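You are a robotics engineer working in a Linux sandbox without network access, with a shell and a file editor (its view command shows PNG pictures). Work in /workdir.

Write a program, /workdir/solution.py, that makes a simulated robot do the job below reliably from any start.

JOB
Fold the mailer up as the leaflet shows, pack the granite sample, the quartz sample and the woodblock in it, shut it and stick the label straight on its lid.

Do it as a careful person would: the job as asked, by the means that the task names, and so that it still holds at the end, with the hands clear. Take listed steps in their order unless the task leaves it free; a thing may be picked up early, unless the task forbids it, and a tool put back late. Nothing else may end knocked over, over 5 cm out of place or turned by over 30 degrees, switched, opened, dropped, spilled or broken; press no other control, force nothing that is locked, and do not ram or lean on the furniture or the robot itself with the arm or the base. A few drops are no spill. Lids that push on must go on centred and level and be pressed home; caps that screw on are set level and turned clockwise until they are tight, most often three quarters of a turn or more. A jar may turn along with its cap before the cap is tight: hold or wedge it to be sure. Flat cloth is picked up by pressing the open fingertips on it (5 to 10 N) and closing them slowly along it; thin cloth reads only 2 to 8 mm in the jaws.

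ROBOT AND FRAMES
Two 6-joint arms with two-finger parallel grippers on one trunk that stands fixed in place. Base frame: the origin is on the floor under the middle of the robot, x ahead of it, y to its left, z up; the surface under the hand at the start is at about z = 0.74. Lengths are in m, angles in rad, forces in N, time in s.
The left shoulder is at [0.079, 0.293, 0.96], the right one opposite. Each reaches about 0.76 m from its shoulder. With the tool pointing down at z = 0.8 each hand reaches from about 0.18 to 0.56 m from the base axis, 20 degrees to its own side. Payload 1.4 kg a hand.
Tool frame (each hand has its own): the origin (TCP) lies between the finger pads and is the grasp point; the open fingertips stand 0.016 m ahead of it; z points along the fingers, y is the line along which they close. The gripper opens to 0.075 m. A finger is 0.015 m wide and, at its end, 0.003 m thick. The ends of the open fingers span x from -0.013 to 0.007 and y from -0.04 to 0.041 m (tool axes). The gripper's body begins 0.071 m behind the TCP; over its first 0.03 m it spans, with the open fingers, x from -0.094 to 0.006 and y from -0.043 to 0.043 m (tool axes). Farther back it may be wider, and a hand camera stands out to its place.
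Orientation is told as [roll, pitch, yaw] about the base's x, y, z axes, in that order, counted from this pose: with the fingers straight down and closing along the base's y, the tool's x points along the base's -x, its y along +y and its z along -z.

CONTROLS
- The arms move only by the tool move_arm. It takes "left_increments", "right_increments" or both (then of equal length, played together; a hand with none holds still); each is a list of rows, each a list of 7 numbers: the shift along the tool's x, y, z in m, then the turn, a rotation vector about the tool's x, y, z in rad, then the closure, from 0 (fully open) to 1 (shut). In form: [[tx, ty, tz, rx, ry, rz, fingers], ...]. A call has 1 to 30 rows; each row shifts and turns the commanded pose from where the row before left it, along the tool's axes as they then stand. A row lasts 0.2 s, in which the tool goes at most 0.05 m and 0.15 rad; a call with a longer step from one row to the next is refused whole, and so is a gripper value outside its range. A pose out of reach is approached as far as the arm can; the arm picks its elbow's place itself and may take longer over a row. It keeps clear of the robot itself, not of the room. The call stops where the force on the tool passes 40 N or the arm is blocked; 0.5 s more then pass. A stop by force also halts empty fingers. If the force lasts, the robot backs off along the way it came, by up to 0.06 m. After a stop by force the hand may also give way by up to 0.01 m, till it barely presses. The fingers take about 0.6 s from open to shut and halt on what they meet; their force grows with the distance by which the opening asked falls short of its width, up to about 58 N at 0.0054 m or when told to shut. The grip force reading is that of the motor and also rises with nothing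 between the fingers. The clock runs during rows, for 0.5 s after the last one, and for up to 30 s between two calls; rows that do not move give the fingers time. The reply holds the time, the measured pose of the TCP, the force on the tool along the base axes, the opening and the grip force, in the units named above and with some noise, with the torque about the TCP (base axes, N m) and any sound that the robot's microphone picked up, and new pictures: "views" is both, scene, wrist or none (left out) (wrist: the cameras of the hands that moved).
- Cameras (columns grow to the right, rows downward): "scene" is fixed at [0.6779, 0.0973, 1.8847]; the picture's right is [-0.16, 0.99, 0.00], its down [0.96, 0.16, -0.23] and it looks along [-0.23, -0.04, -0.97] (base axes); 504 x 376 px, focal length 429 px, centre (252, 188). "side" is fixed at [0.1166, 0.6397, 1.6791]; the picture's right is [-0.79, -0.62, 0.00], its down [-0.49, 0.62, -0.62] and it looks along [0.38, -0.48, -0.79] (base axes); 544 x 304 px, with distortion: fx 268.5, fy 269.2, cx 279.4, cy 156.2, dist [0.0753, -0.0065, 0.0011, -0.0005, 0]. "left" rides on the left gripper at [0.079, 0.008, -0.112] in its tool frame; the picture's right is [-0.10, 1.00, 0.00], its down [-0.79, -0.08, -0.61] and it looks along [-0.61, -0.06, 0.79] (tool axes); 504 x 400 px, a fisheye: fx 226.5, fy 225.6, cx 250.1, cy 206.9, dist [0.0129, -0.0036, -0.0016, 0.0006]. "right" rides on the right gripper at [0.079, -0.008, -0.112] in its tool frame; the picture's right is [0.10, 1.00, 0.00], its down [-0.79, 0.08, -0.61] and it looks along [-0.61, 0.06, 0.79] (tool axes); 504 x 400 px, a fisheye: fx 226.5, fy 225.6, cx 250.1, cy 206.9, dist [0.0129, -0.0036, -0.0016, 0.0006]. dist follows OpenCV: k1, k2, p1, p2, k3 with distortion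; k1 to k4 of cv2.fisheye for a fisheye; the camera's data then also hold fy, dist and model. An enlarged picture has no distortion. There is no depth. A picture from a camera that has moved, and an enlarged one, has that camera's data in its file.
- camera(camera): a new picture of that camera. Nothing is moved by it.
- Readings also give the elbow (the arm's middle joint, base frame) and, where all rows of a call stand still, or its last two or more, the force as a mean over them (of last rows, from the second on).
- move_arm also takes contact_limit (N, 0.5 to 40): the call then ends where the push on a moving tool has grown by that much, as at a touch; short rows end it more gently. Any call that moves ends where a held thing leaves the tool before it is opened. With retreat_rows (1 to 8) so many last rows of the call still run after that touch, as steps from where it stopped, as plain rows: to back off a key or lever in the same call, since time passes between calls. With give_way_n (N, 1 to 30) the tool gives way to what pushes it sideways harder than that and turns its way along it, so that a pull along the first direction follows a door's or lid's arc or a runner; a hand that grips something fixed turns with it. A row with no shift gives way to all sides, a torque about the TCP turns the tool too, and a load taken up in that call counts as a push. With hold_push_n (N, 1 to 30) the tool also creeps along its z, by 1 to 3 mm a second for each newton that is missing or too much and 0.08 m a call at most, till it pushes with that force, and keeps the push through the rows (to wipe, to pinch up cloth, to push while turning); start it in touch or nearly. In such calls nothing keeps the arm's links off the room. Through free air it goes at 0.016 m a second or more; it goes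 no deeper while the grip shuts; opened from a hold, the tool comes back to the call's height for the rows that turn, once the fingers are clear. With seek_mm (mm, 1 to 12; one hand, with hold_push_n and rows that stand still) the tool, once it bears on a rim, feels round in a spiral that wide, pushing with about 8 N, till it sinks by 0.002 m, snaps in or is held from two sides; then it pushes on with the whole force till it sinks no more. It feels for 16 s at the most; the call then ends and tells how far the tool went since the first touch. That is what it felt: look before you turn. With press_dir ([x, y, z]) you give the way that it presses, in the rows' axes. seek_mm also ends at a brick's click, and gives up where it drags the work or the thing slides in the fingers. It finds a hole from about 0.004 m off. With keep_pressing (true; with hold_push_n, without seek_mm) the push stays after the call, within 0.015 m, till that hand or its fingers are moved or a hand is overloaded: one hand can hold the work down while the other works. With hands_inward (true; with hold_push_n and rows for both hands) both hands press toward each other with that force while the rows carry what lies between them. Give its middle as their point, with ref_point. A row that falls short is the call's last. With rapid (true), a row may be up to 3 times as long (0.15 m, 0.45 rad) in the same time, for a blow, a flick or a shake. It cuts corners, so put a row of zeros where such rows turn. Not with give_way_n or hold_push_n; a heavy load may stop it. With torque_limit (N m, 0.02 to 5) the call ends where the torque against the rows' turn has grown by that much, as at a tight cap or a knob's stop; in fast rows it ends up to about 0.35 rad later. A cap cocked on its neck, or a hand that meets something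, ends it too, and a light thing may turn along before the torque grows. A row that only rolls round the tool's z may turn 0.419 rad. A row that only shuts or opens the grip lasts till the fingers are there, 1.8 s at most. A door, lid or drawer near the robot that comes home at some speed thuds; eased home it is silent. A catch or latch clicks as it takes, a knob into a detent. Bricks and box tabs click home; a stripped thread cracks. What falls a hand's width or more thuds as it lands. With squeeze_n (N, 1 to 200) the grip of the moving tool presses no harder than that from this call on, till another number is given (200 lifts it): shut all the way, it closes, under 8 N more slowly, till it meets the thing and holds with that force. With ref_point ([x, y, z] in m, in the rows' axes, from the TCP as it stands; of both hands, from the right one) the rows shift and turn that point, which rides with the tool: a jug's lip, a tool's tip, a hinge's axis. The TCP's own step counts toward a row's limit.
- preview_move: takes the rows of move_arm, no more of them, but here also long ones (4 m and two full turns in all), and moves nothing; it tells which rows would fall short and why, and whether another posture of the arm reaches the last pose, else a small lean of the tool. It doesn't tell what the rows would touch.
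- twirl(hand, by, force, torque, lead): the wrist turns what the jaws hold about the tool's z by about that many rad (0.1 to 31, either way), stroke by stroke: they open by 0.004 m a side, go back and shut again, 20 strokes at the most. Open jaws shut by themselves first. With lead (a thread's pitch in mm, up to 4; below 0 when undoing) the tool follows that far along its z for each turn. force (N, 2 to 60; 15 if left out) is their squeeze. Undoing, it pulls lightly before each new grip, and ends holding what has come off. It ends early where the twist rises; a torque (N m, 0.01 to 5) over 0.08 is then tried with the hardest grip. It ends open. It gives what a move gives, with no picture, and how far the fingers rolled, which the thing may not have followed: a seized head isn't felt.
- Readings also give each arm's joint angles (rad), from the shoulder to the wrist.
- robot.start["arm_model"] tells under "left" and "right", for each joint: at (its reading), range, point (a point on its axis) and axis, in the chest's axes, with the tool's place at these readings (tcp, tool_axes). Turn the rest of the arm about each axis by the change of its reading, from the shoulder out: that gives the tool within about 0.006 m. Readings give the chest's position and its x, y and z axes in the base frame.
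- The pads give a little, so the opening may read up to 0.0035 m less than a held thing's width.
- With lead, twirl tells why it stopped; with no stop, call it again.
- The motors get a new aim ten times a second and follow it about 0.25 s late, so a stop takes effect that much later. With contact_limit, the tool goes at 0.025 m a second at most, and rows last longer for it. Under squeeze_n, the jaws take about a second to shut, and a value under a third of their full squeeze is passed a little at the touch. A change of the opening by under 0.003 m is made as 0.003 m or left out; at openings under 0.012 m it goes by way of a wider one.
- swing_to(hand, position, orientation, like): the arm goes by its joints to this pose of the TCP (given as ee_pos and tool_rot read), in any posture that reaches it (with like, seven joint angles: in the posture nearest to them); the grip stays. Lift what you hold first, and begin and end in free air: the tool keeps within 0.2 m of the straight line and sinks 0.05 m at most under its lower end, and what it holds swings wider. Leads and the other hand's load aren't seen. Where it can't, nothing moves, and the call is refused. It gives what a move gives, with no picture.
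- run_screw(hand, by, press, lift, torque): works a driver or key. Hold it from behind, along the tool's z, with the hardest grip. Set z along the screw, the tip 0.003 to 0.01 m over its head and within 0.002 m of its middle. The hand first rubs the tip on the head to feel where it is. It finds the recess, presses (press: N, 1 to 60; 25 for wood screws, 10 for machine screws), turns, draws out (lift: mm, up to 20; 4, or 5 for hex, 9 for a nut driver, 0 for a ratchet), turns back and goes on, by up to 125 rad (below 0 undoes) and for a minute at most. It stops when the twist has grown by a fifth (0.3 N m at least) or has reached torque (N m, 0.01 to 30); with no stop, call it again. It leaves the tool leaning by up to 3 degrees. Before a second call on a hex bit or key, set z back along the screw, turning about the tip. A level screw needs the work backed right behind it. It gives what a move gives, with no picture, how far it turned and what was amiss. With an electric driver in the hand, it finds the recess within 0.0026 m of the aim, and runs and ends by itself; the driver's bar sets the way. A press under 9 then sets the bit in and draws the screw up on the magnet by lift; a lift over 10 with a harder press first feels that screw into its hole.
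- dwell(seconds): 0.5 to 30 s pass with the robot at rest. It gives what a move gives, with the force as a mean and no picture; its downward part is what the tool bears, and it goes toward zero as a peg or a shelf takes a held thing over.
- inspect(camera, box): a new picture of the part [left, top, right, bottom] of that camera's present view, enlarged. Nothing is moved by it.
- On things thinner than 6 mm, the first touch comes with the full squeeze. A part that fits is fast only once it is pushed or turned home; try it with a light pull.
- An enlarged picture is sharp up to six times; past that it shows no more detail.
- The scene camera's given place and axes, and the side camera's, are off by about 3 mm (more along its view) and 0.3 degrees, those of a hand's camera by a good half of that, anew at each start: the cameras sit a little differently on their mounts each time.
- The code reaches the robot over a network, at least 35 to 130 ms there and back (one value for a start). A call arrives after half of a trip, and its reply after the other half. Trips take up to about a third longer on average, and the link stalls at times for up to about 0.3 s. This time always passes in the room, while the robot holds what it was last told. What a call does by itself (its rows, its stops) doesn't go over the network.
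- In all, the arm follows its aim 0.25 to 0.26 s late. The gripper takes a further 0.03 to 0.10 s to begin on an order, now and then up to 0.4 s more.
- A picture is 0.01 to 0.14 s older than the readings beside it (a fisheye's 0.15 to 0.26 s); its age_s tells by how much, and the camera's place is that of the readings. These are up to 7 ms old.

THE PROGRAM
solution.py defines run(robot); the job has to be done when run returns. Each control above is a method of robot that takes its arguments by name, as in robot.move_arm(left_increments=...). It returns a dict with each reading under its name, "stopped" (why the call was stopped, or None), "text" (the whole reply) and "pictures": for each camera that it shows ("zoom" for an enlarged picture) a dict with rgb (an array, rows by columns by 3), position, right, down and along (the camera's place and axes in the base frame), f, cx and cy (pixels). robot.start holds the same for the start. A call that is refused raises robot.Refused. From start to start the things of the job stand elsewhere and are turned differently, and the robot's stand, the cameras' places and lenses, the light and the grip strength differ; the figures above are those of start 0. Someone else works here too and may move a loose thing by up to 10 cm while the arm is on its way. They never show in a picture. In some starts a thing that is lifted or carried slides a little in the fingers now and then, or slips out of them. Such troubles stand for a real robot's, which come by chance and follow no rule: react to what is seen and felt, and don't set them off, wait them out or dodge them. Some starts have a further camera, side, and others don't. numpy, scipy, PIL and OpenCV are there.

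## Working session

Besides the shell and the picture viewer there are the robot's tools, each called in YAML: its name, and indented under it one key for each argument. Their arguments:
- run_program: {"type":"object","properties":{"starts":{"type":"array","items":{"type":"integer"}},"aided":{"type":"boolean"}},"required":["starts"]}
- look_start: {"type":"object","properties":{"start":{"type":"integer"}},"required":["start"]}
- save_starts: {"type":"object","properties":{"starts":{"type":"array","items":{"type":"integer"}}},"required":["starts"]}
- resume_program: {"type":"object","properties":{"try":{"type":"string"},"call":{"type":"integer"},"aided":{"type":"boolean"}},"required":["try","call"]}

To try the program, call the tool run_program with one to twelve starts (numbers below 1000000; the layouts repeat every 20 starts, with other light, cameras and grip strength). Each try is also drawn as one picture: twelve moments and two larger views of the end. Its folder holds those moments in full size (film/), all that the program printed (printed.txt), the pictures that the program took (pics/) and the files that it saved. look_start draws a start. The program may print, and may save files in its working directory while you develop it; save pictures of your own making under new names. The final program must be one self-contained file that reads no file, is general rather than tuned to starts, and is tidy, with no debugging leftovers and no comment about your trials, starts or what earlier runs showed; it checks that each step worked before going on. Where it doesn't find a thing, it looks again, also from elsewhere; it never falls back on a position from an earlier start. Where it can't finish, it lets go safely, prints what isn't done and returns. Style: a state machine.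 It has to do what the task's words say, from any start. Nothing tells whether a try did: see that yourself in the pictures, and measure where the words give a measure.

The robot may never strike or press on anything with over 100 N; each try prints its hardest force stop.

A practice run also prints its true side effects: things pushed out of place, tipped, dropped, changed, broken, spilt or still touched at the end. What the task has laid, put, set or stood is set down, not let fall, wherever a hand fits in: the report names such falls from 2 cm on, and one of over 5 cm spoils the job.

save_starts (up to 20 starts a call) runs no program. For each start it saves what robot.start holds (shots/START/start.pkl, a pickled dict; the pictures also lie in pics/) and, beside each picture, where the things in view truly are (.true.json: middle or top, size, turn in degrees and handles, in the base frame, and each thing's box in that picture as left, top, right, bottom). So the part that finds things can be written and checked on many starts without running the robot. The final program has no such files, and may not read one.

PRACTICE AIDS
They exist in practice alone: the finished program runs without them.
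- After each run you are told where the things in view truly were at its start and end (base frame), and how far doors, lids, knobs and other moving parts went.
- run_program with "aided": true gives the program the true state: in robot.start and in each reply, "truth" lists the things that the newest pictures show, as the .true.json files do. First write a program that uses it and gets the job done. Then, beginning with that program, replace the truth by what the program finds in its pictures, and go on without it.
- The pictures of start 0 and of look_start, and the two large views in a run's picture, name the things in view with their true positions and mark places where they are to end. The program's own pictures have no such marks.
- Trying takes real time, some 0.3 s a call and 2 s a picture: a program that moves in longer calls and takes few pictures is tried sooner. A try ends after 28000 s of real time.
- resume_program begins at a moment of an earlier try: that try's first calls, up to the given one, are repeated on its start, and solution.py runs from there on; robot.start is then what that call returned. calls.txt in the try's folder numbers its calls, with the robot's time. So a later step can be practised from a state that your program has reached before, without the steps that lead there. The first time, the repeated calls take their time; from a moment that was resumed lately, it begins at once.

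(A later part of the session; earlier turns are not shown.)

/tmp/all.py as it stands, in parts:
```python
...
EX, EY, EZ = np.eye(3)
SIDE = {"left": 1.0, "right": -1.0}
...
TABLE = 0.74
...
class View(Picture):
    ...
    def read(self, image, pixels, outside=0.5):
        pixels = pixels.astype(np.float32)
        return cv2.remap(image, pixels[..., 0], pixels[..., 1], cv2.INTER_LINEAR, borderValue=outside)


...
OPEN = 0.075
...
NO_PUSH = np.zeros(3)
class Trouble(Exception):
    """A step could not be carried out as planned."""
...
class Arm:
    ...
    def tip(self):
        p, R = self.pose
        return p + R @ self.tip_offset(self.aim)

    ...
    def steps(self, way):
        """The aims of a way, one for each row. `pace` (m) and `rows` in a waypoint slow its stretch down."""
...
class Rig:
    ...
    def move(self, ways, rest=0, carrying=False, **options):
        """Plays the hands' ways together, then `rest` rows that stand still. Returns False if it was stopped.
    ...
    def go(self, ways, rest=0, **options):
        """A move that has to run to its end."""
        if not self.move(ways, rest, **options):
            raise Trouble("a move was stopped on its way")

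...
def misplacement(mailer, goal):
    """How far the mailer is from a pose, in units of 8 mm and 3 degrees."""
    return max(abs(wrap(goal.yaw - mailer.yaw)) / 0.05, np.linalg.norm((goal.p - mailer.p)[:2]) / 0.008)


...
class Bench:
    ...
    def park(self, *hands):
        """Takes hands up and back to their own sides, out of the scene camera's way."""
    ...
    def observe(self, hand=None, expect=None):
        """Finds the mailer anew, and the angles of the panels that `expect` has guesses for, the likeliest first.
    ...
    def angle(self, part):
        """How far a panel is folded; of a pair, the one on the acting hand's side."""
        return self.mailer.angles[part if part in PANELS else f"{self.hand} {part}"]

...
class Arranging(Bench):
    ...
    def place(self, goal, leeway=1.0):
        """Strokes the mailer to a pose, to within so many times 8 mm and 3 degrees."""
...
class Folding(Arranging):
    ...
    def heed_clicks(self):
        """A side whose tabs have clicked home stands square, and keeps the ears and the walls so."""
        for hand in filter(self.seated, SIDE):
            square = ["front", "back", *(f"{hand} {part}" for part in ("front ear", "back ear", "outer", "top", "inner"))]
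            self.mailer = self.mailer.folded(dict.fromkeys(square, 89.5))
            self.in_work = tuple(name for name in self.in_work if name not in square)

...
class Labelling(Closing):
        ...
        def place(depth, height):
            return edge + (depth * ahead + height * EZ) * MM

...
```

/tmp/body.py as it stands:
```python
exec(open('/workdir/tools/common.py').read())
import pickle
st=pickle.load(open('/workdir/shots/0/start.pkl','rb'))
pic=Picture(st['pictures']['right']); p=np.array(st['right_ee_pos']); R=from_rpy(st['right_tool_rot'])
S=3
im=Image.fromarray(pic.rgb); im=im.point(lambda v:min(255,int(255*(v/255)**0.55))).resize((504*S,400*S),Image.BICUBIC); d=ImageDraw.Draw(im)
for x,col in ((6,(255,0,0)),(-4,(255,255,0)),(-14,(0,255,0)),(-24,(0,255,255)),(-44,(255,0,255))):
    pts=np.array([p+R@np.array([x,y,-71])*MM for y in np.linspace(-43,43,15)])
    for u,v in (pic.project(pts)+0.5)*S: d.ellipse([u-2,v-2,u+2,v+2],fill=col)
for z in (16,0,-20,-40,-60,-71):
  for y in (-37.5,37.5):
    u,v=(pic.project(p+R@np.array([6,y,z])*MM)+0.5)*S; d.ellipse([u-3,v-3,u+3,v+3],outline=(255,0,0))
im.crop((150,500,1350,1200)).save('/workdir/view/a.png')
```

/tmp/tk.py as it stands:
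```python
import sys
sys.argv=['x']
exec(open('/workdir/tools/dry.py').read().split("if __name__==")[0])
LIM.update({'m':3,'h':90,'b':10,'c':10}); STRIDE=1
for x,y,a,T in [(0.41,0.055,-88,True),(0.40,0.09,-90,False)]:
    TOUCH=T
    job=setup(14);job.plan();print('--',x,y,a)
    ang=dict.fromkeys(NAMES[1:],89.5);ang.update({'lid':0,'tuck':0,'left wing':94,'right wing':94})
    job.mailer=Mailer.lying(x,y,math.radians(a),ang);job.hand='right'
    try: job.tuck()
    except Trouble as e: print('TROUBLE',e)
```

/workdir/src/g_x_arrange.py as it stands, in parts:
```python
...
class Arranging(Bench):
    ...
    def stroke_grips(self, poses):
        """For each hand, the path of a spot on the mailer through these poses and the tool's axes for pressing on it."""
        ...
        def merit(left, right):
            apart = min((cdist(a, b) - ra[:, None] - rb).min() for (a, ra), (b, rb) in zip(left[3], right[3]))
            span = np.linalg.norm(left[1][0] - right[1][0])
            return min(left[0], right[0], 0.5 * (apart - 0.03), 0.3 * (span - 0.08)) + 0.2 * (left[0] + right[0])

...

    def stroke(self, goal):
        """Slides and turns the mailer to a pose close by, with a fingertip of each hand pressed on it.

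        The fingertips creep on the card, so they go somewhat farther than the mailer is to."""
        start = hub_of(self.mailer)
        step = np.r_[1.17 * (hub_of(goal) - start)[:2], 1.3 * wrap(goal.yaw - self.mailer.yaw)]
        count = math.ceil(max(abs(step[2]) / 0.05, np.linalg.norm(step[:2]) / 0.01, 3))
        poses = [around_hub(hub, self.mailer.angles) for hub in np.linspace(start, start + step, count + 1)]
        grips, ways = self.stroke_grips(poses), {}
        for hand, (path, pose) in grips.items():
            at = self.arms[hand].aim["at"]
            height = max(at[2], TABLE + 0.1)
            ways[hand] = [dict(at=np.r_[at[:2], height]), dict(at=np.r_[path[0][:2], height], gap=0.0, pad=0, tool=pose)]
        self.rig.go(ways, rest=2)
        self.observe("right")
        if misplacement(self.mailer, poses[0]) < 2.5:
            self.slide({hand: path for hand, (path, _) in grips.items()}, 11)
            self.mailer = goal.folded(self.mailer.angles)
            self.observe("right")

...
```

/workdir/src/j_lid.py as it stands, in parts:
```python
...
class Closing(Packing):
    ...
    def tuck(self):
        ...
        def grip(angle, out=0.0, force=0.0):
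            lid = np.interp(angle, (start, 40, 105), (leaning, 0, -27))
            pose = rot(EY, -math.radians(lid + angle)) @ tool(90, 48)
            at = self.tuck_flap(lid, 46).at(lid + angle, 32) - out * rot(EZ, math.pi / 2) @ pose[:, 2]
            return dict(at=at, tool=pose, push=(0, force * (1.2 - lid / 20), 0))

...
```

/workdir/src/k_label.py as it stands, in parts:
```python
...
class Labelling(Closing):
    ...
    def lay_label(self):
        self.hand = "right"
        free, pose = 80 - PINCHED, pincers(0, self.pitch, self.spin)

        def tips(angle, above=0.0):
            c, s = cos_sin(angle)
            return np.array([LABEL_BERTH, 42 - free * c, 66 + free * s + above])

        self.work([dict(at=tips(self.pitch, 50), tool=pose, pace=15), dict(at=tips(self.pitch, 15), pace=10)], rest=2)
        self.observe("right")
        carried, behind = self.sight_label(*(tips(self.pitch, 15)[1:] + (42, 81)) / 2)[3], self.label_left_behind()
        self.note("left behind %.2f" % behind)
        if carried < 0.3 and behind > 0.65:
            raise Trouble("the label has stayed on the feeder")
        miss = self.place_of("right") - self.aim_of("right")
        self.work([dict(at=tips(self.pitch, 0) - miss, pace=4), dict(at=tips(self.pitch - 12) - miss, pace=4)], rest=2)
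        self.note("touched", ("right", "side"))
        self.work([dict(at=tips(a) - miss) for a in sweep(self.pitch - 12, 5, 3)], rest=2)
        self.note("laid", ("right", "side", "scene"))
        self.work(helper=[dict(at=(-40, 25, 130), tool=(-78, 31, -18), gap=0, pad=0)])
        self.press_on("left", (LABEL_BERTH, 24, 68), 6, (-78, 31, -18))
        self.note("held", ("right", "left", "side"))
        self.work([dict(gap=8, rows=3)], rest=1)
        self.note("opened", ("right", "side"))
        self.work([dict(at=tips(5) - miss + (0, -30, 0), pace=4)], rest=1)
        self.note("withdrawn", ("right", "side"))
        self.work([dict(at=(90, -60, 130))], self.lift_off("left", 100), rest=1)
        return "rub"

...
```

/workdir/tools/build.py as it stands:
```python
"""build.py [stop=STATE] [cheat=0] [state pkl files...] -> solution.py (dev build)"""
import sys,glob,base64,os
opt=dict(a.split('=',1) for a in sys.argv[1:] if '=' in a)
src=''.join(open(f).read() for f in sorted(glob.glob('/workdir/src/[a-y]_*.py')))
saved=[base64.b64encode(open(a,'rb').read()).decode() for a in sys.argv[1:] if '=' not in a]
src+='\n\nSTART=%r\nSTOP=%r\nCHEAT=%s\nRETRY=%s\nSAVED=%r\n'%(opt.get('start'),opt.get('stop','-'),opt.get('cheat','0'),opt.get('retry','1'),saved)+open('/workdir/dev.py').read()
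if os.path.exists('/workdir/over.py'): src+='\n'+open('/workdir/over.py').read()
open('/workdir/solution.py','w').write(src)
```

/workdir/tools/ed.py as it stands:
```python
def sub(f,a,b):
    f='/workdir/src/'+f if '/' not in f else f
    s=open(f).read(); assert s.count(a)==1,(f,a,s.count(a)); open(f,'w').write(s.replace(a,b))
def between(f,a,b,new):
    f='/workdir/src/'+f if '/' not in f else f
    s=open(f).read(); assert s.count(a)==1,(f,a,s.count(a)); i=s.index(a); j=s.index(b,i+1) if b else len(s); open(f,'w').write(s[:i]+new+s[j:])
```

```bash
cd /workdir && cat src/h_fold.py
```

```text
FRONT_HOLD = (-52, 28, -26)
FRONT_WALL = Flap((80, -59, 1.5), (0, -1, 0), 63)
FRONT_POSES = [(92, 2, -19), (90, 35, -18)]
FRONT_GRIP = dict(at=(-64, -59, 48), tool=(-90, 33, 0))
ROLL_V = -12


def leaning(lean):
    """The hand across a side's wall, leaning outward so that the inner fingertip is the higher one."""
    return rot(EX, math.radians(lean)) @ tool(0, 28)


def straddling(u, z, height, inward, down):
    """The waypoint with the inner fingertip at (u, z) and the outer one at a height on the upright side's outer face."""
    across, rise = 104.8 - u, z - height
    return dict(at=(u, ROLL_V, z), pad=1, gap=math.hypot(across, rise), tool=leaning(math.degrees(math.atan2(rise, across))),
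                push=(-inward, 0, -down), rows=3)


class Folding(Arranging):
    """The states that make a tray of the blank."""

    def hold(self, u, v, push, pose):
        """The helper presses the floor down with its shut fingertips."""
        z = CARD + 6 * cos_sin(pose[1])[1]
        self.work(helper=land(u, v, z, push, over=self.aim_of(OTHER[self.hand])[2], tool=pose, gap=0, pad=0))
        self.note("hold")

    def pry(self, flap, inward, onward, top, pose=None, spin=0.0):
        """Lifts a flat panel's edge by the friction of an open finger's pad, far enough for a crease to keep some.

        With `spin` the hand, held as `pose`, turns along by that share of the panel's angle."""
        reach, outside = flap.length, flap.at(0, flap.length + 11)
        way = [dict(at=(*outside[:2], 14)), dict(at=(*outside[:2], -1), pace=4), dict(push=(0, 0, -4), rows=2),
               dict(at=flap.at(0, reach + 5, 1.5), push=(0, 0, -2), rows=2),
               dict(at=flap.at(0, reach, 1.5), push=flap.push(0, 4, -2), rows=3),
               dict(push=flap.push(0, inward, -2), rows=3)]
        for a in sweep(0, top, 3)[1:]:
            way.append(dict(at=flap.at(a, reach - 6 * spin * (a / top) ** 2) - (0, 0, 1.5),
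                            push=flap.push(a, inward, onward * min(1, 0.3 + a / 13))))
            if spin:
                way[-1]["tool"] = rot(EX, -math.radians(spin * a)) @ tool(*pose)
        self.work(way, rest=2)
        self.note("pried")
        self.work([dict(push=(0, 0, 0), rows=2), dict(at=flap.at(top, reach + 14), rows=2)], rest=2)

    def catch(self, flap, angle, poses, depth, need, inward, top=50, gap=26):
        """Takes a free edge onto the pad of an open finger, `depth` above its tip, and lifts it from `angle` to `top`.

        The hand goes from the first of its two poses toward the second; `need` is the push that the crease takes."""
        reach, under = flap.length, hand_up(poses[0]) * depth
        edge, beside = flap.at(angle, reach), flap.at(0, reach + 9)
        gaps = self.arms[self.hand].aim["gap"] / MM, gap
        way = [dict(at=(*beside[:2], max(edge[2] - under[2], 0) + 22), tool=poses[0]),
               dict(at=(*beside[:2], edge[2] - under[2]), pace=4),
               dict(at=edge - under, push=flap.push(angle, min(inward, 2), 0), pace=5), dict(rows=2)]
        for a in sweep(angle, max(angle, top), 5)[1:]:
            share = min(1, (a - angle) / 15)
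            way.append(dict(at=flap.at(a, reach) - under, push=flap.push(a, max(min(inward, 2), share * inward), share * need),
                            tool=blend(a, (30, 90), poses), gap=np.interp(a, (20, 60), gaps)))
        self.work(way)
        self.note("caught")

    def lay_over(self, flap, poses, radius, need, last, gap=26):
        """Pushes a caught panel over to `last` with the fingertip, and lets it come back."""
        self.work([dict(at=flap.at(a, radius, 1.5), push=flap.push(a, 0, 1.2 * need), tool=blend(a, (30, 90), poses), gap=gap)
                   for a in sweep(60, last, 9)], rest=2)
        self.note("folded")
        self.let_back(flap, radius, last)

    def let_back(self, flap, radius, angle):
        way = [dict(at=flap.at(a, radius, 1.5), push=(0, 0, 0), gap=np.interp(a, (80, 120), (45, 26))) for a in sweep(angle, 70, 16)]
        self.work(way + [dict(at=(*flap.at(70, radius)[:2], flap.length + 32))], rest=2)

    def front_overhangs(self):
        return self.mailer.at(80, -122, 0)[0] < self.edge - 0.003

    def start_front(self):
        """The front wall is too stiff to be pried up. Its ear is not, and lets a pad slide in as far as the wall's corner."""
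        ear, spot, pose = "right front ear", (10, -5), (106, 2, -26)
        self.hand, self.in_work = "right", ("front", ear)
        if self.front_overhangs() or self.angle("front") > 25:
            return "front_wall"
        self.work([dict(at=(166, -80, 100), tool=(-18, 8, 8), pad=-1, gap=40)], [dict(at=(*spot, 100), tool=FRONT_HOLD, gap=0, pad=0)])
        self.work([dict(at=(166, -80, 50))], [dict(at=(*spot, 40))], rest=2)
        self.observe(self.hand)
        if self.angle("front") > 6:
            self.work([dict(at=(166, -80, 100))])
            return "front_wall"
        self.hold(*spot, 19, FRONT_HOLD)
        for push, enough in ((4, 16 if self.attempt else 8), (5, 8)):
            if self.angle(ear) < enough:
                self.pry(Flap((99.8, -80, 1.5), (1, 0, 0), 55.2), push, 0.9, 36 + 4 * self.attempt)
                self.observe(self.hand, {ear: (12, 0, 25)})
        self.require(ear, 7)
        self.work([dict(at=(160, -100, 70)), dict(at=(124, -133, 45), tool=pose, pad=1, gap=70)], rest=2)
        self.observe(self.hand, {ear: self.angle(ear)})
        self.work([dict(at=(124, -129, 14), tool=pose), dict(at=(124, -129, -1), pace=4), dict(push=(0, 0, -2), rows=2),
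                   dict(push=(0, 0, -0.5))], [dict(push=(1.5, -3, -19))], rest=1)
        z = self.place_of(self.hand)[2] - 1.5 * min(self.attempt, 2)
        self.work([dict(at=(124, -118, z), tool=pose, push=(0, 2.5, 0), pace=3), dict(rows=2)]
                  + [dict(at=(u, -118, z + 0.5), push=(-0.6 * n, n, 0.35 * n), pace=4) for u, n in ((116, 3), (108, 4.2), (100, 5.5))], rest=2)
        self.note("zipped")
        wall, under = Flap((self.place_of(self.hand)[0], -59, 1.5), (0, -1, 0), 63), hand_up((92, 2, -26)) * 6
        self.work([dict(at=wall.at(a, 63) - under, push=wall.push(a, 4.5, min(3.5, a / 4)) - (2, 0, 0), rows=1 + (a < 8))
                   for a in sweep(7, 42, 5)], rest=1)
        self.note("lifted")
        self.work([dict(at=wall.at(20, 63) - under, push=(0, 0, 0), rows=4), dict(at=wall.at(20, 76) - under, rows=2),
                   dict(at=(80, -133, 40), tool=FRONT_POSES[0], gap=75)], [dict(rows=4)] + self.lift_off("left", 40), rest=2)
        self.observe(self.hand, {"front": (15, 0), ear: self.angle(ear)})
        self.require("front", 5)
        return "front_wall"

    def catch_front(self):
        """The helper holds the floor down out of the wall's way, and the front wall is taken from below."""
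        spot = 37, 30
        over = [dict(at=(*spot, np.clip(self.aim_of("left")[2], 40, 100)), tool=FRONT_HOLD, gap=0, pad=0)]
        if self.aim_of("right")[2] < 60:
            self.work(helper=over)
        else:
            self.work([dict(at=(80, -133, 100), tool=FRONT_POSES[0], pad=1, gap=75)], over)
            self.work([dict(at=(80, -133, 40 + self.angle("front") / 2))], [dict(at=(*spot, 40))], rest=2)
            self.observe(self.hand)
        self.hold(*spot, 19, FRONT_HOLD)
        self.work(helper=[dict(push=(0, -3, -19), rows=2)])
        depth = 15 if self.front_overhangs() else min(15, FRONT_WALL.at(self.angle("front"), 63)[2] - 3)
        self.catch(FRONT_WALL, self.angle("front"), FRONT_POSES, depth, 3.5, 4.1, gap=75)

    def front_wall(self):
        """The front wall is bent well over and held there, so that it stands by itself.

        Its ear jams against the side panel on the way and lifts the floor; so the floor is held lightly then,
        and the wall is pushed harder until the ear gives."""
        def finger(a, force, radius=49):
            return dict(at=wall.at(a, radius, 1.5), push=wall.push(a, 0, force), tool=blend(a, (30, 90), FRONT_POSES),
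                        gap=np.interp(a, (60, 90), (75, 26)))

        def braced(force, weight=10):
            return [dict(push=(0, -0.7 * force, -weight), rows=2)]

        self.hand, self.in_work = "right", ("front",)
        wall, aim, force = FRONT_WALL, 96, 4.5
        self.catch_front()
        self.work([finger(a, force) for a in sweep(60, aim, 9)], rest=2)
        for _ in range(12):
            _, v, z = self.place_of(self.hand) - wall.crease
            reached = math.degrees(math.atan2(z, -v))
            if reached > 122:
                break
            aim, force = reached + 10, np.clip(force + 0.15 * (aim - reached), 4.5, 10)
            self.work([dict(finger(aim, force), rows=2)], braced(force), rest=2)
            self.note("forced %.1f" % force)
        self.work([finger(a, 7.5, 52) for a in sweep(132, 148, 6)], braced(2, 15), rest=2)
        self.rig.wait(15)
        self.note("folded")
        self.let_back(wall, 52, 148)
        self.observe(self.hand, {"front": (88, 55, 15), "right front ear": (-8, 10)})
        self.work(helper=self.lift_off("left"))
        self.require("front", 72)
        return "ears"

    def ears(self):
        """Folds the two ears of one side."""
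        self.hand = "right" if self.mailer.angles["right back ear"] < 65 else "left"
        self.work([dict(at=(150, -70, 100), tool=(-30, 25, 10), gap=0, pad=0)],
                  [dict(at=(-60, 25, 110), tool=(-95, 38, 0), gap=0, pad=0)], rest=2)
        self.observe(self.hand, {"front": self.angle("front")})
        self.hold(-60, 25, 18, (-95, 38, 0))
        for part, fold in (("front ear", self.front_ear), ("back ear", self.back_ear)):
            self.in_work = (f"{self.hand} {part}",)
            if self.angle(part) < 65:
                fold()
                self.require(*self.in_work, 65)
        self.work(self.lift_off(self.hand), self.lift_off(OTHER[self.hand]))
        return "ears" if self.hand == "right" else "straighten"

    def front_ear(self):
        """The shut fingertips swing the ear round, low down so that the soft wall is hardly pushed."""
        name, wall = self.hand + " front ear", Flap((99.8, -59, 1.5), (0, -1, 0), 63)
        angle = min(self.mailer.angles["front"], 88)
        flap = Flap(wall.at(angle, 17), (1, 0, 0), 55, wall.along(angle + 90))

        def finger(a, behind=3.5):
            return dict(at=flap.at(a, 42, behind), tool=blend(a, (0, 156), [(-62, 20, 12), (58, 20, 24)]))

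        first = finger(0, 21)
        way = [dict(first, at=first["at"] + (0, 0, 70)), first]
        self.work(way + [dict(finger(a), push=flap.push(a, 0, 1.3)) for a in sweep(0, 156, 12)], rest=3)
        self.note("ear folded")
        if np.linalg.norm(self.place_of(self.hand) - self.aim_of(self.hand)) > 25:
            raise Trouble(f"the {name} has jammed")
        way = [dict(finger(a), push=(0, 0, 0)) for a in sweep(156, 65, 24)]
        self.work(way + [dict(at=finger(65)["at"] + (10, 0, 75))], rest=2)
        self.observe(self.hand, {name: (82, 30), "front": angle})

    def back_ear(self):
        name, flap = self.hand + " back ear", Flap((99.8, 85, 1.5), (1, 0, 0), 55.2)
        self.work([dict(at=(166, 85, 90), tool=(-15, 17, 8), pad=-1, gap=50), dict(at=(166, 85, 50))], rest=2)
        self.observe(self.hand)
        for inward in (4, 6):
            if self.angle(name) < 7:
                self.pry(flap, inward, 0.9, 42)
                self.observe(self.hand, {name: (16, 0)})
        self.require(name, 7)
        poses = [(0, 27, 20), (0, 27, 8)]
        self.catch(flap, self.angle(name), poses, min(15, flap.at(self.angle(name), 55)[2] - 3), 0.9, 2.5)
        self.lay_over(flap, poses, 44, 0.9, 158)
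        self.observe(self.hand, {name: (84, 45, 16)})

    def sides(self):
        """Bends one side half way up."""
        self.hand = "right" if self.mailer.angles["right outer"] < 28 else "left"
        self.in_work = outer, top = self.hand + " outer", self.hand + " top"
        flap, pose = Flap((103.3, 0, 1.5), (1, 0, 0), 131.2), (-18, 8, 8)

        def bend():
            return self.angle("top") + self.angle("inner")

        def edge():
            return self.side_point(self.angle("outer"), bend(), 68) - flap.crease

        self.work([dict(at=(245, 0, 140), tool=pose, pad=-1, gap=70)], [dict(at=(-50, 8, 140), tool=(-35, 20, -8), gap=0, pad=0)])
        self.work([dict(at=(245, 0, 50 + edge()[2]))], rest=2)
        self.observe(self.hand)
        self.hold(-50, 8, 16, (-35, 20, -8))
        for inward, enough in ((5, 22 if self.attempt > 1 else 6), (6, 6)):
            if edge()[2] < enough:
                self.pry(flap, inward, 0.75, 42, pose, 0.8)
                self.observe(self.hand, {outer: 4, top: (18, 0)})
        u, _, z = edge()
        if z < 6:
            raise Trouble(f"the {self.hand} side does not come up")
        flap, poses = Flap(flap.crease, flap.out, math.hypot(u, z) - 1), [(0, 24, 25), (0, 24, 14)]
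        self.catch(flap, math.degrees(math.atan2(z, u)), poses, min(28, z - 2.5 - 2 * self.attempt), 0.7, np.interp(bend(), (8, 28), (2.2, 0.9)), gap=34)
        self.lay_over(flap, poses, flap.length - 20, 0.7, 102 + bend() / 2, gap=34)
        self.observe(self.hand, {outer: (45, 5), top: self.angle("top")})
        self.work(helper=self.lift_off(OTHER[self.hand], 140))
        self.require(outer, 28)
        return "sides" if self.hand == "right" else "to_last_place"

    @staticmethod
    def side_point(outer, bend, radius, behind=0.0, v=0.0):
        """A place on a side's inner wall, for the outer wall's angle and the bend at its top."""
        crease = Flap((103.3, v, 1.5), (1, 0, 0), 63).at(outer, 63)
        strip = Flap(crease, (1, 0, 0), 6.9).at(outer + min(bend, 90), 6.9)
        return Flap(strip, (1, 0, 0), 61.3).at(outer + bend, radius - 6.9, behind)

    def nudge_front(self):
        """The work on the ears and sides leaves the front wall leaning out; it is held upright for a while."""
        self.hand, self.in_work = "left", ("front",)
        self.work([dict(at=(60, -92, 110), tool=(35, 20, 0), gap=0, pad=0)], [dict(at=(-50, 8, 120), tool=(-35, 20, -8), gap=0, pad=0)], rest=2)
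        self.observe(self.hand, {"front": self.angle("front")})
        self.hold(-50, 8, 12, (-35, 20, -8))
        self.work([dict(at=(60, -92, 45)), dict(at=(60, -70, 45), push=(0, 1.2, 0), pace=4)], rest=2)
        self.note("nudged")
        self.rig.wait(10)
        self.work([dict(at=(60, -90, 45), push=(0, 0, 0), pace=4), dict(at=(60, -90, 110))], self.lift_off("right", 130), rest=2)
        self.observe(self.hand, {"front": 86})
        return "back_wall"

    def grip_lightly(self):
        """How hard the jaws meet thin card differs from grip to grip; they take it anew until they hold it with about 10 N."""
        arm = self.arms[self.hand]
        for again in range(6):
            if again:
                self.work([dict(gap=24, rows=3)], rest=1)
            for squeeze in (2, 7, 12):
                self.work([dict(gap=0, rows=5)], rest=2, squeeze_n=squeeze)
                self.note("gripped %d" % squeeze)
                if arm.squeeze > 7.5:
                    break
            if arm.squeeze < 16:
                return

    def slacken_back_wall(self, by):
        """The hand that holds the back wall lets it lean out a little more, so that the left side can pass."""
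        aim, crease = self.arms["right"].aim, self.mailer.at(0, 59, 1.5)
        turn = rot(self.mailer.R[:, 0], -math.radians(by))
        self.rig.go({"right": [dict(at=crease + turn @ (aim["at"] - crease), tool=turn @ aim["tool"], rows=2)]})

    def back_wall(self):
        """The back wall is cranked up by its ear, which may turn but not slide in the jaws, and is kept there."""
        if self.seated("left"):
            return "second_side"
        self.hand, self.in_work = "right", ("back",)
        wall, start = Flap((99.8, 59, 1.5), (0, 1, 0), 63), np.clip(self.angle("back"), 0, 90)

        def grip(angle, force=0.0):
            tilt, splay = np.interp(angle, (0, 85), (14, 45)), np.interp(angle, (0, 25, 60, 90), (7, 12, 12, 2))
            lean = splay * cos_sin(angle)[0] / cos_sin(tilt)[0]
            pose = splay * cos_sin(angle)[1] - lean * cos_sin(tilt)[1], tilt, lean
            return dict(at=wall.at(angle, 45, -44) - 5 * hand_up(pose) + (0.75 * splay, 0, 0), tool=pose,
                        push=wall.push(angle + 44, 0, force))

        first = grip(start)
        self.work([dict(first, at=first["at"] + (0, -20, 70), gap=34, pad=0)],
                  [dict(at=(45, -15, 150), tool=(-10, 24, -26), gap=0, pad=0)], rest=2)
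        self.observe(self.hand, {"right back ear": self.mailer.angles["right back ear"]})
        self.hold(45, -15, 20, (-10, 24, -26))
        self.work([dict(first, pace=12)])
        self.grip_lightly()
        self.require_grip(self.hand, "the back wall's ear")
        force, marks = 6.5, (start, *(a for a in (30, 55, 75) if a > start), 92, 92, 92)
        for begin, end in zip(marks, marks[1:]):
            way = [grip(a, force) for a in sweep(begin, end, 5)]
            self.rig.move(self.ways(way, [dict(push=(0, -0.7 * point["push"][1], -20)) for point in way]), rest=1)
            self.note("cranked")
            lag = (way[-1]["at"] - self.place_of(self.hand)) @ wall.along(end + 134)
            if end > 90 and lag < 5:
                break
            force = min(force + 0.2 * lag, 12)
        else:
            raise Trouble("the back wall does not stand up")
        self.work([dict(push=(0, 0, -10), rows=4)], [dict(push=(0, 0, -20), rows=4)], rest=2)
        self.work([dict(rows=3)], squeeze_n=200)
        self.note("pressed")
        self.require_grip(self.hand, "the back wall's ear")
        self.slacken_back_wall(1.5)
        self.mailer = self.mailer.folded({"back": 90})
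        self.work(helper=[dict(push=(0, 0, 0)), dict(at=(25, -28, 70)), dict(at=(-30, -50, 140))])
        self.note("held", ("right", "left", "side"))
        return "first_side"

    def look_at_side(self, expect):
        self.work([dict(at=(*self.aim_of(self.hand)[:2], max(self.aim_of(self.hand)[2], 150))),
                   dict(at=(190, ROLL_V, 150), tool=(14, 28, 0), pad=1, gap=24)], rest=2)
        self.observe(self.hand, expect)

    def roll(self):
        """Stands a side up and rolls its inner wall in, until the tabs click into the floor's slots."""
        outer, top, inner = (f"{self.hand} {part}" for part in ("outer", "top", "inner"))
        self.look_at_side({outer: self.angle("outer"), "back": (90, 45, 22)})
        self.require("back", 80)
        self.in_work = (outer, top, inner, "back") if self.hand == "left" else (outer, top, inner)
        self.clicks_before.setdefault(self.hand, self.rig.clicks)
        for again in range(5):
            rolled = self.stand_side() and self.roll_in()
            if rolled and not self.seated(self.hand):
                self.size_up_side()
                if self.angle("outer") > 75:
                    self.press_side()
            if self.seated(self.hand):
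                return self.heed_clicks()
            if not rolled:
                if self.hand == "left" and not again:
                    self.slacken_back_wall(2.5)
                self.look_at_side({outer: (48, 85), top: (30, 50), inner: (0, 70)})
        raise Trouble(f"the {self.hand} side's tabs do not click home")

    def stand_side(self):
        """Brings a side upright, with its inner wall tipped in and its top crease bent. Returns whether it came."""
        bend = self.angle("top") + self.angle("inner")
        if bend >= 85:
            self.stand_rolled_side()
        elif self.stand_open_side(bend):
            self.tip_inner_wall(bend)
        else:
            return False
        self.crease_top()
        return True

    def stand_open_side(self, bend):
        """The back of the inner finger pushes a side upright by its inner wall; it backs out if that catches on something."""
        first = self.angle("outer")
        beside = dict(at=(self.side_point(first, bend, 71)[0] + 24, ROLL_V, self.side_point(first, bend, 46)[2]), gap=24, push=(0, 0, 0))
        way = [dict(at=self.side_point(a, bend, 52, 5, ROLL_V), push=(-1, 0, 0), gap=np.interp(a, (55, 85), (24, 70)))
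               for a in sweep(first, 90, 8)]
        self.work([dict(at=(*beside["at"][:2], 150)), beside, *way], rest=1)
        self.note("stood")
        stood = self.place_of(self.hand)[0] - self.aim_of(self.hand)[0] < 20
        if not stood:
            self.work([*way[::-1], beside])
        return stood

    def tip_inner_wall(self, start):
        """The fingertip slides down the inner wall toward its crease and tips it in, while the other sinks outside."""
        end, way = max(start + 15, 64), []
        for bend in sweep(start, end, 5):
            radius, (c, s) = np.interp(bend, (start, start + 15), (52, 28)), cos_sin(bend)
            force = np.interp(radius, (28, 58), (3.2, 1.6))
            way.append(dict(at=self.side_point(90, bend, radius, 3, ROLL_V), tool=leaning(np.interp(bend, (start, end), (0, 40))),
                            push=(-force * c, 0, -force * s - 1.2 * (bend > start)), rows=2))
        self.work(way)
        self.note("tipped")

    def stand_rolled_side(self):
        """The outer finger pushes a side that has sprung open upright, while the inner one passes over it."""
        wall, first = Flap((103.3, ROLL_V, 1.5), (1, 0, 0), 63), min(self.angle("outer"), 85)
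        beside = wall.at(first, 63)[0] + 16
        way = [dict(at=(beside, ROLL_V, 100), tool=leaning(40), pad=-1, gap=60),
               dict(at=(beside, ROLL_V, wall.at(first, 50)[2]), pace=10), dict(rows=3)]
        self.work(way + [dict(at=wall.at(a, 50, 1.5), push=wall.push(a, 0, 2)) for a in sweep(first, 90, 8)], rest=2)
        self.note("stood again")

    def crease_top(self):
        """The tabs only go home if the crease at the outer wall's top has lost its spring. So one fingertip keeps
        the wall upright and the other presses the inner wall down close to that crease for a while."""
        self.work([dict(straddling(85, 73, 50, 2.5, 3), rows=6)], rest=1)
        self.note("embraced")
        self.work([dict(straddling(87, 62.5, 44, 2.5, 7), rows=5)], rest=1)
        self.note("creasing")
        self.rig.wait(8)
        self.note("creased")

    def roll_in(self):
        """The inner fingertip folds the inner wall down and draws it to the outer one from low down, near the tabs that
        drag on the floor. Returns whether the jaws have then found the double wall between them."""
        self.work([straddling(*point) for point in ((76, 61, 44, 2, 4), (72, 50, 40, 2, 4))])
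        self.note("rolling")
        self.work([straddling(*point) for point in ((72, 38, 33, 1.5, 3.5), (73, 26, 25, 1, 2), (75, 16, 16, 0.5, 2), (82, 14, 14, 0.5, 1))])
        self.note("low")
        self.mailer = self.mailer.folded({f"{self.hand} {part}": a for part, a in (("outer", 88), ("top", 60), ("inner", 100))})
        self.strain([dict(at=(98, ROLL_V, 14), pad=0, gap=7, push=(0, 0, 0), rows=4)])
        self.note("rolled")
        found = all(self.seated(self.hand) or self.seat(squeeze) for squeeze in (13, 11, 14, 12, 16))
        self.work([dict(gap=30, rows=2), dict(at=(self.place_of(self.hand)[0], -20, 88))], rest=2, squeeze_n=200)
        return found

    def strain(self, way):
        """Plays a way that the force may stop; the helper then takes up its own push again."""
        helper = OTHER[self.hand]
        aim = self.arms[helper].aim
        if not self.rig.move(self.ways(way, ()), rest=3):
            self.rig.go({helper: [dict(aim, rows=3)]})

    def seat(self, squeeze):
        """The jaws pinch the double wall and slide down it, which takes the tabs to their slots and pushes them in."""
        arm = self.arms[self.hand]
        self.strain([dict(gap=13, push=(0, 0, 0), rows=2), dict(at=(99, ROLL_V, 24), rows=2)])
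        self.work([dict(gap=0, rows=6)], rest=1, squeeze_n=squeeze)
        self.note("pinched %d" % squeeze)
        if arm.width < 0.006:
            return False
        push, pinched = min(2 * arm.squeeze + 2, 27), self.place_of(self.hand)[2]
        self.strain([dict(at=(99, ROLL_V, pinched - 2), push=(0, 0, -push), rows=8)])
        self.note("slid down %d" % push)
        if not self.seated(self.hand) and self.pressing(self.hand) and self.place_of(self.hand)[2] > pinched - 9:
            self.strain([dict(push=(0, 0, -push - np.clip(33 + arm.push[2], 0, 11)), rows=5)])
            self.note("slid on")
        self.work([dict(at=(99, ROLL_V, self.place_of(self.hand)[2]), push=(0, 0, 0), rows=4), dict(rows=2), dict(gap=13, rows=3)])
        return True

    def size_up_side(self):
        """Sees how far a side that has not clicked home has sprung open."""
        outer, top, inner = (f"{self.hand} {part}" for part in ("outer", "top", "inner"))
        self.mailer = self.mailer.folded({top: 60, self.hand + " front ear": 89, self.hand + " back ear": 89})
        standing = self.glance({outer: (90, 52, 15), inner: (100, 70)})[outer]
        self.mailer = self.mailer.folded({outer: standing, top: 38, inner: 82})
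        self.note("let go %.0f" % standing)

    def press_side(self):
        """The shut fingertips press a standing side home from above."""
        self.press_on(self.hand, (self.aim_of(self.hand)[0] - 4.5, -14, 69), 5, (100, 0, -20))
        for push in (15, 22):
            if not self.seated(self.hand) and self.place_of(self.hand)[2] > 61:
                self.work([dict(push=(0, 0, -push), rows=3)], rest=2)
                self.note("pressed %d" % push)
        self.work(self.lift_off(self.hand, 100))

    def seated(self, hand):
        return self.rig.clicks > self.clicks_before.get(hand, math.inf)

    def heed_clicks(self):
        """A side whose tabs have clicked home stands square, and keeps the ears and the walls so."""
        for hand in filter(self.seated, SIDE):
            square = ["front", "back", *(f"{hand} {part}" for part in ("front ear", "back ear", "outer", "top", "inner"))]
            self.mailer = self.mailer.folded(dict.fromkeys(square, 89.5))
            self.in_work = tuple(name for name in self.in_work if name not in square)

    def first_side(self):
        self.hand = "left"
        self.roll()
        self.work(self.lift_off("left", 120), [dict(push=(0, 0, 0), rows=2)])
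        self.work(helper=[dict(gap=34, rows=3), dict(at=(-99.8, -30, 150))])
        self.note("released", ("right", "side"))
        return "second_side"

    def steady(self):
        """The helper takes hold of the front wall and bears down on it, unless it does so already."""
        helper = OTHER[self.hand]
        if not self.pressing(helper):
            self.work(helper=[dict(at=(-150, -59, 135), gap=40), dict(FRONT_GRIP, at=(-72, -59, 110), pad=0)], rest=2)
            self.observe(helper)
            self.work(helper=[dict(at=(-66, -59, 85)), dict(FRONT_GRIP, pace=10), dict(gap=0, rows=4)], rest=2, squeeze_n=200)
            self.require_grip(helper, "the front wall")
            self.work(helper=[dict(push=(0, 0, -10), rows=2)], rest=1)
            self.note("hold")

    def let_go_of_front(self):
        return self.lift_off(OTHER[self.hand], 110, 36) + [dict(at=(-170, -59, 135))]

    def second_side(self):
        self.hand = "right"
        if not self.seated("right"):
            self.steady()
            self.roll()
            self.work(self.lift_off("right"), self.let_go_of_front(), rest=2)
        return "pack"
```

```bash
cd /workdir && cat > /tmp/e1.py <<'EOF'
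exec(open('/workdir/tools/ed.py').read())
sub('j_lid.py','np.interp(angle, (start, 40, 105), (leaning, 0, -27))','np.interp(angle, (start, 35, 105), (leaning, -10, -27))')
sub('g_x_arrange.py','0.5 * (apart - 0.03)','0.5 * (apart - 0.045)')
sub('g_x_arrange.py','''    def stroke(self, goal):
''','''    def hover_both(self, grips):
        """Takes the hands over the starts of their paths, in step and on arcs that keep them apart."""
        ways = {}
        for hand, (path, pose) in grips.items():
            at = self.arms[hand].aim["at"]
            height = max(at[2], TABLE + 0.1)
            ways[hand] = dict(at=np.r_[at[:2], height]), dict(at=np.r_[path[0][:2], height], gap=0.0, pad=0, tool=pose)
        rising, going = (max(len(self.arms[hand].steps([way[k]])) for hand, way in ways.items()) for k in (0, 1))
        for hand, (up, over) in ways.items():
            aims = self.arms[hand].steps([dict(up, rows=rising), dict(over, rows=going)])
            shares = np.r_[np.zeros(rising - 1), np.linspace(0, 1, len(aims) - rising + 1)]
            bows = np.sin(math.pi * shares) * min(0.03, 0.004 * going) * SIDE[hand]
            ways[hand] = [dict(aim, at=aim["at"] + bow * EY) for aim, bow in zip(aims, bows)]
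        self.rig.go(ways, rest=2)

    def stroke(self, goal):
''')
between('g_x_arrange.py','        grips, ways = self.stroke_grips(poses), {}\n','        self.observe("right")\n        if misplacement(self.mailer, poses[0])','''        grips = self.stroke_grips(poses)
        self.hover_both(grips)
''')
EOF
python3 /tmp/e1.py && cat src/i_pack.py src/k_label.py
```

```text
class Packing(Folding):
    """The states that put the samples into the tray."""

    def pick(self, hand, block):
        """Takes a block up from the table. Returns the hand's tilt and how high above the table its tips were."""
        arm, boxes = self.arms[hand], self.in_the_way(block, self.mailer)
        self.hover(hand, block, 0.045, tool(*self.grasp_for(block, boxes)[1:]), OPEN)
        block = self.sight_block(hand, block)
        _, heading, tilt = self.grasp_for(block, boxes)
        miss = arm.tip - arm.aim["at"]
        self.rig.go({hand: [dict(at=np.r_[block[:2], TABLE + 0.04] - miss, tool=tool(heading, tilt)),
                            dict(at=np.r_[block[:2], TABLE + 0.008] - miss, pace=0.008), dict(rows=1),
                            dict(gap=0.03, rows=4)]}, rest=2, squeeze_n=200)
        self.note("gripped")
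        if not 0.035 < arm.width < 0.044:
            raise Trouble("the sample is not in the jaws")
        return tilt, (arm.tip[2] - TABLE) / MM

    def stow(self, berth, tilt, height):
        """Sets the held block down on the tray's floor."""
        arm, lean = self.arms[self.hand], -7 * np.sign(berth)
        weight = (0, 0, 1.0)
        self.rig.go({self.hand: [dict(at=np.r_[arm.tip[:2], TABLE + 0.1], pace=0.02, push=EZ)]}, carrying=True)
        self.work([dict(at=(215, -20, 100), tool=(0, tilt, 0), push=weight, pace=22),
                   dict(at=(berth, -8, 100), tool=(0, tilt, lean), pace=22)], rest=2, carrying=True)
        self.observe(self.hand)
        self.work([dict(at=(berth, 2, 45), pace=15)], rest=2, carrying=True)
        spot = np.array([berth, 2, CARD + height]) - (self.place_of(self.hand) - self.aim_of(self.hand)) * (1, 1, 0)
        self.work([dict(at=spot, pace=6), dict(push=(0, 0, -2), rows=2)], rest=1, carrying=True)
        self.note("set down")
        if arm.width < 0.012:
            raise Trouble("the sample has slipped out of the jaws")
        self.work([dict(gap=47, push=(0, 0, 0), rows=2), dict(rows=2), dict(at=(*spot[:2], 30), pace=10), dict(at=(berth, -10, 110)), dict(at=(190, -40, 130))])
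        self.note("stowed")

    def put_back(self, source):
        """Sets a block that is still in the jaws down where it was taken."""
        arm = self.arms[self.hand]
        if arm.width > 0.012 and arm.aim["gap"] < arm.width - 0.003:
            self.rig.move({self.hand: [dict(at=np.r_[arm.tip[:2], TABLE + 0.11], pace=0.015, push=EZ),
                                       dict(at=np.r_[source["at"][:2], TABLE + 0.11], tool=source["tool"], pace=0.02),
                                       dict(at=source["at"] + 0.02 * EZ), dict(source, pace=0.004)]}, rest=2, carrying=True)

    def look_in_tray(self):
        """Counts the samples in the tray, and keeps the berths that are most free for those that are still outside."""
        self.hand = "right"
        self.work([dict(at=(150, -50, 130), tool=(85, 12, 0), gap=0, pad=0), dict(at=(-35, -15, 115))], rest=2)
        view, (u, v) = self.rig.look(self.hand), np.meshgrid(np.arange(-92, 93), np.arange(-52, 53))
        self.work([dict(at=(150, -50, 130))])
        tops = self.mailer.p + np.stack([u * MM, v * MM, np.full(u.shape, CARD * MM + BLOCK[2])], -1) @ self.mailer.R.T
        covered = view.read(view.tone, view.project(tops)) < 0.96
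        self.note("covered %.2f" % (covered.sum() / 2880))
        if covered.sum() * MM ** 2 < (len(BERTHS) - len(self.blocks) - 0.65) * BLOCK[0] * BLOCK[1]:
            raise Trouble("a sample is neither on the table nor in the tray")
        self.berths = sorted(sorted(BERTHS, key=lambda berth: covered[np.abs(u - berth) < 26].sum())[:len(self.blocks)])

    def pack(self):
        """Packs one sample, the one that is easiest to take."""
        if self.berths:
            self.take_stock()
        if len(self.blocks) < len(self.berths) or not self.blocks:
            self.look_in_tray()
        if not self.blocks:
            return "wings"
        merits = [self.grasp_for(block, self.in_the_way(block, self.mailer))[0] for block in self.blocks]
        block = self.blocks[np.argmax(merits)]
        self.hand = self.hand_for(block)
        if max(merits) < 0.003:
            _, block, goal = max(map(self.better_place, self.blocks), key=merit_of)
            if goal is None:
                raise Trouble("there is no room to take a sample")
            self.drag(block, goal)
            return "pack"
        berth = self.berths[0 if self.hand == "left" else -1]
        grasp, source = self.pick(self.hand, block), self.arms[self.hand].aim
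        try:
            self.stow(berth * -SIDE[self.hand], *grasp)
        except Trouble:
            self.put_back(source)
            raise
        self.berths.remove(berth)
        self.blocks = self.others(block)
        return "pack"


LABEL_BERTH = 22
PINCHED = 14


def pincers(heading, pitch, spin):
    """The tool pointing so many degrees below level, jaws one above the other, and turned by `spin` in their plane."""
    return tool(heading, 90 - pitch) @ rot(EZ, -math.pi / 2) @ rot(EY, math.radians(spin))


class Labelling(Closing):
    """The states that take the label and stick it on."""

    def label_grip(self, label):
        """The pitch at the feeder, the spin and the pitch over the lid that leave the arm most room."""
        arm, ahead = self.arms["right"], ahead_of(label)
        edge = np.r_[label[:2], LABEL_LEVEL] - 0.04 * ahead
        boxes = [Box((0.6, 0, 0), (1, 2, 0.2), TABLE - 0.2), feeder_boxes(label + 0.012 * ahead)[0]]

        def room(places, heading, spin):
            return max((min(0.02, *(arm.leeway(dict(at=at, tool=pincers(heading, pitch, spin), pad=1, gap=0.02), boxes)
                                    for at in places)) - 2e-4 * pitch, pitch) for pitch in range(25, 61, 5))

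        options = []
        for spin in range(-30, 31, 10):
            taking = room([edge + 0.014 * (ahead - EZ), edge - 0.012 * (ahead + EZ), edge + 0.05 * EZ], math.degrees(label[2]), spin)
            laying = room([self.mailer.at(LABEL_BERTH, v, z) for v, z in ((-10, 115), (-25, 68), (-55, 72))],
                          math.degrees(self.mailer.yaw) + 90, spin)
            options.append((min(taking[0], laying[0]) + 0.3 * (taking[0] + laying[0]) - 1e-4 * abs(spin), taking[1], spin, laying[1]))
        return max(options)[1:]

    def take_label(self):
        self.hand = "right"
        self.take_stock()
        arm, label = self.arms["right"], fit_label(self.look_over(np.r_[self.label[:2], LABEL_LEVEL], 0.11)[1], self.label)[0]
        pitch, self.spin, self.pitch = self.label_grip(label)
        ahead = ahead_of(label)
        edge = np.r_[label[:2], LABEL_LEVEL] - 0.04 * ahead
        below = PINCHED * math.tan(math.radians(pitch)) + 2
        pose = pincers(math.degrees(label[2]), pitch, self.spin)

        def place(depth, height):
            return edge + (depth * ahead + height * EZ) * MM

        gap = min((below + 12) / cos_sin(pitch)[0], 70)
        self.rig.go({"right": [dict(at=place(-30, 50), tool=pose, gap=gap * MM, pad=1)]}, rest=2)
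        seen, clearness = fit_label(self.rig.look("right"), label)
        self.note("label seen %s %.2f" % ((seen - label) * (1000, 1000, 57.3), clearness), ("label",))
        if clearness < 0.3 or np.linalg.norm(seen[:2] - label[:2]) > 0.015:
            raise Trouble("the label is no longer where it was")
        self.rig.go({"right": [dict(at=place(-12, 30)), dict(at=place(-12, -below), pace=0.012)]}, rest=2)
        self.note("before %s %s %s" % (pitch, self.spin, self.pitch), ("right", "label"))
        edge -= arm.tip - arm.aim["at"]
        self.rig.go({"right": [dict(at=place(PINCHED, -below), pace=0.005)]}, rest=2)
        self.note("under", ("right", "label"))
        self.rig.go({"right": [dict(at=place(PINCHED - 1, 0), gap=0.0, rows=8)]}, rest=3, squeeze_n=200)
        self.note("pinched", ("right", "label"))
        self.rig.go({"right": [dict(at=place(PINCHED + 2, 20), pace=0.005)]}, rest=1)
        self.note("peeling", ("right", "label"))
        self.rig.go({"right": [dict(at=place(PINCHED + 14, 50), pace=0.006), dict(at=place(PINCHED + 14, 85), pace=0.01)]}, rest=2)
        self.note("peeled %.2f" % (arm.width * 1000), ("right", "label"))
        self.label = label
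        return "lay_label"

    def sight_label(self, v, z):
        """The label as the scene camera finds it on or over the lid: u, v and turn in the mailer's frame, and how clearly."""
        expected = self.mailer.at(LABEL_BERTH, v, z)
        heading = self.mailer.yaw + math.pi / 2
        seen, clearness = fit_label(self.rig.overview(expected, 0.13), np.r_[expected[:2], heading], expected[2])
        place = *((seen - self.mailer.p)[:2] @ self.mailer.R[:2, :2] / MM), math.degrees(seen[2] - heading)
        self.note("label sighted %s %.2f" % (np.array(place), clearness), ("scene",))
        return (*place, clearness)

    def label_left_behind(self):
        """How clearly a label shows on the feeder."""
        return fit_label(self.rig.overview(np.r_[self.label[:2], LABEL_LEVEL], 0.11), self.label)[1]

    def lay_label(self):
        self.hand = "right"
        free, pose = 80 - PINCHED, pincers(0, self.pitch, self.spin)

        def tips(angle, above=0.0):
            c, s = cos_sin(angle)
            return np.array([LABEL_BERTH, 42 - free * c, 66 + free * s + above])

        self.work([dict(at=tips(self.pitch, 50), tool=pose, pace=15), dict(at=tips(self.pitch, 15), pace=10)], rest=2)
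        self.observe("right")
        carried, behind = self.sight_label(*(tips(self.pitch, 15)[1:] + (42, 81)) / 2)[3], self.label_left_behind()
        self.note("left behind %.2f" % behind)
        if carried < 0.3 and behind > 0.65:
            raise Trouble("the label has stayed on the feeder")
        miss = self.place_of("right") - self.aim_of("right")
        self.work([dict(at=tips(self.pitch, 0) - miss, pace=4), dict(at=tips(self.pitch - 12) - miss, pace=4)], rest=2)
        self.note("touched", ("right", "side"))
        self.work([dict(at=tips(a) - miss) for a in sweep(self.pitch - 12, 5, 3)], rest=2)
        self.note("laid", ("right", "side", "scene"))
        self.work(helper=[dict(at=(-40, 25, 130), tool=(-78, 31, -18), gap=0, pad=0)])
        self.press_on("left", (LABEL_BERTH, 24, 68), 6, (-78, 31, -18))
        self.note("held", ("right", "left", "side"))
        self.work([dict(gap=8, rows=3)], rest=1)
        self.note("opened", ("right", "side"))
        self.work([dict(at=tips(5) - miss + (0, -30, 0), pace=4)], rest=1)
        self.note("withdrawn", ("right", "side"))
        self.work([dict(at=(90, -60, 130))], self.lift_off("left", 100), rest=1)
        return "rub"

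    def rub(self):
        """The label is rubbed down in three strokes, from the end that already sticks."""
        self.hand, pose = "right", (20, 38, 0)
        self.work([dict(at=(70, -10, 120), tool=pose, gap=0, pad=0)], [dict(at=(-72, 0, 100), tool=(-30, 30, -25))])
        self.press_on("left", (-72, 0, 67), 16, (-30, 30, -25))
        for u in LABEL_BERTH + np.array([0, 19, -17]):
            self.press_on("right", (u, 42, 69), 3, pose)
            u, v, z = self.aim_of("right")
            self.work([dict(push=(0, -1.5, -3)), dict(at=(u, v - 97, z - 1), pace=7)], [dict(push=(0, 2.5, -16))], rest=1)
            self.note("rubbed")
            self.work(self.lift_off("right", 88), [dict(push=(0, 0, -16))])
        self.park(*SIDE)
        return "check"

    def check(self):
        self.observe()
        u, v, turn, clearness = self.sight_label(0, 66)
        self.note("end", ("side", "scene"))
        if clearness < 0.5 or abs(turn) > 8 or math.hypot(u - LABEL_BERTH, v) > 18:
            raise Trouble("the label does not sit straight in its place")
```

```bash
cd /workdir && cat > src/l_run.py <<'EOF'


ATTEMPTS = 4
MOST_STEPS = 80
PARTS = {
    "fold the mailer up": ("survey", "calibrate", "plan", "clear", "to_middle", "start_front", "front_wall", "ears", "straighten",
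                           "sides", "to_last_place", "nudge_front", "back_wall", "first_side", "second_side"),
    "pack the samples": ("pack",),
    "shut the lid": ("wings", "tuck", "shut"),
    "stick the label on straight": ("take_label", "lay_label", "rub", "check"),
}
FALL_BACK = {"calibrate": "survey", "clear": "plan", "to_middle": "plan", "front_wall": "start_front",
             "first_side": "back_wall", "lay_label": "take_label"}


class Job(Labelling):
    """The state machine. Each state is a method that returns the next one's name, or raises Trouble."""

    def __init__(self, robot):
        super().__init__(robot)
        self.mishaps = Trouble, robot.Refused, ArithmeticError, ValueError, cv2.error

    def run(self, state="survey"):
        failures = Counter()
        for _ in range(MOST_STEPS):
            self.attempt = failures.pop(state, 0)
            try:
                state = self.step(state)
            except self.mishaps as trouble:
                print(f"{state}: {trouble}")
                failures[state] = self.attempt + 1
                if failures[state] == ATTEMPTS:
                    break
                self.recover()
                state = FALL_BACK.get(state, state)
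            if state is None:
                return
        self.recover()
        print("Not done:", "; ".join(itertools.dropwhile(lambda part: state not in PARTS[part], PARTS)))

    def step(self, state):
        following = getattr(self, state)()
        self.in_work = self.doubtful = ()
        return following

    def recover(self):
        """Lets go, takes the hands away and looks at what has become of the mailer."""
        for _ in range(ATTEMPTS):
            try:
                self.rig.move({hand: [dict(push=NO_PUSH, rows=3), dict(gap=min(arm.width + 0.012, OPEN), rows=2),
                                      dict(gap=OPEN if arm.width > 0.0008 else 0.012, rows=4)]
                               for hand, arm in self.arms.items()}, squeeze_n=200)
                self.rig.move({hand: [dict(at=np.r_[arm.tip[:2], max(arm.tip[2], TABLE + 0.14)], pace=0.012)]
                               for hand, arm in self.arms.items()})
                self.park(*SIDE)
                self.heed_clicks()
                self.doubtful = self.in_work
                if self.mailer:
                    self.observe()
                if self.station and self.angle("back") < 10 and misplacement(self.mailer, self.station) > 2:
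                    self.place(self.station)
                return
            except self.mishaps as trouble:
                print(f"letting go: {trouble}")


def run(robot):
    Job(robot).run()
EOF
python3 tools/build.py && (for l in "0 3" "5 7" "9 11" "13 15" "17 18" "1 4" "6 8" "10 16" "19 2" "12 14"; do (timeout 280 python3 tools/dry.py $l stop=start_front > "/tmp/dry_$(echo $l | tr ' ' _).txt" 2>&1 &) ; done; python3 /tmp/tk.py; sleep 45; nproc; cat /tmp/dry_[0-9]*_[0-9]*.txt)
```

```text
-- 0.41 0.055 -88
   steady:1955<tuck:2127 r n=11 l:fron=-2@8
   steady:1957<tuck:2127 r n=3 l:fron=-2@0
   tuck:2136 r n=33 r:tuck=-4@30
   tuck:2140 r n=20 r:tuck=-8@6 r:lid=-6@17 r:rw=-7@18
   tuck:2145 r n=19 r:lid=-5@2 r:tuck=-9@14 r:rw=-7@0
-- 0.4 0.09 -90
2
-- 0
 30
-- 3
 34
-- 10
 100
-- 16
 78
-- 12
 31
-- 14
 78
-- 13
 55
-- 15
 81
-- 17
 43
-- 18
 70
-- 19
 79
-- 2
 19
-- 1
 27
-- 4
 74
-- 5
 47
-- 7
 70
-- 6
 79
-- 8
 31
-- 9
 30
-- 11
 30
```

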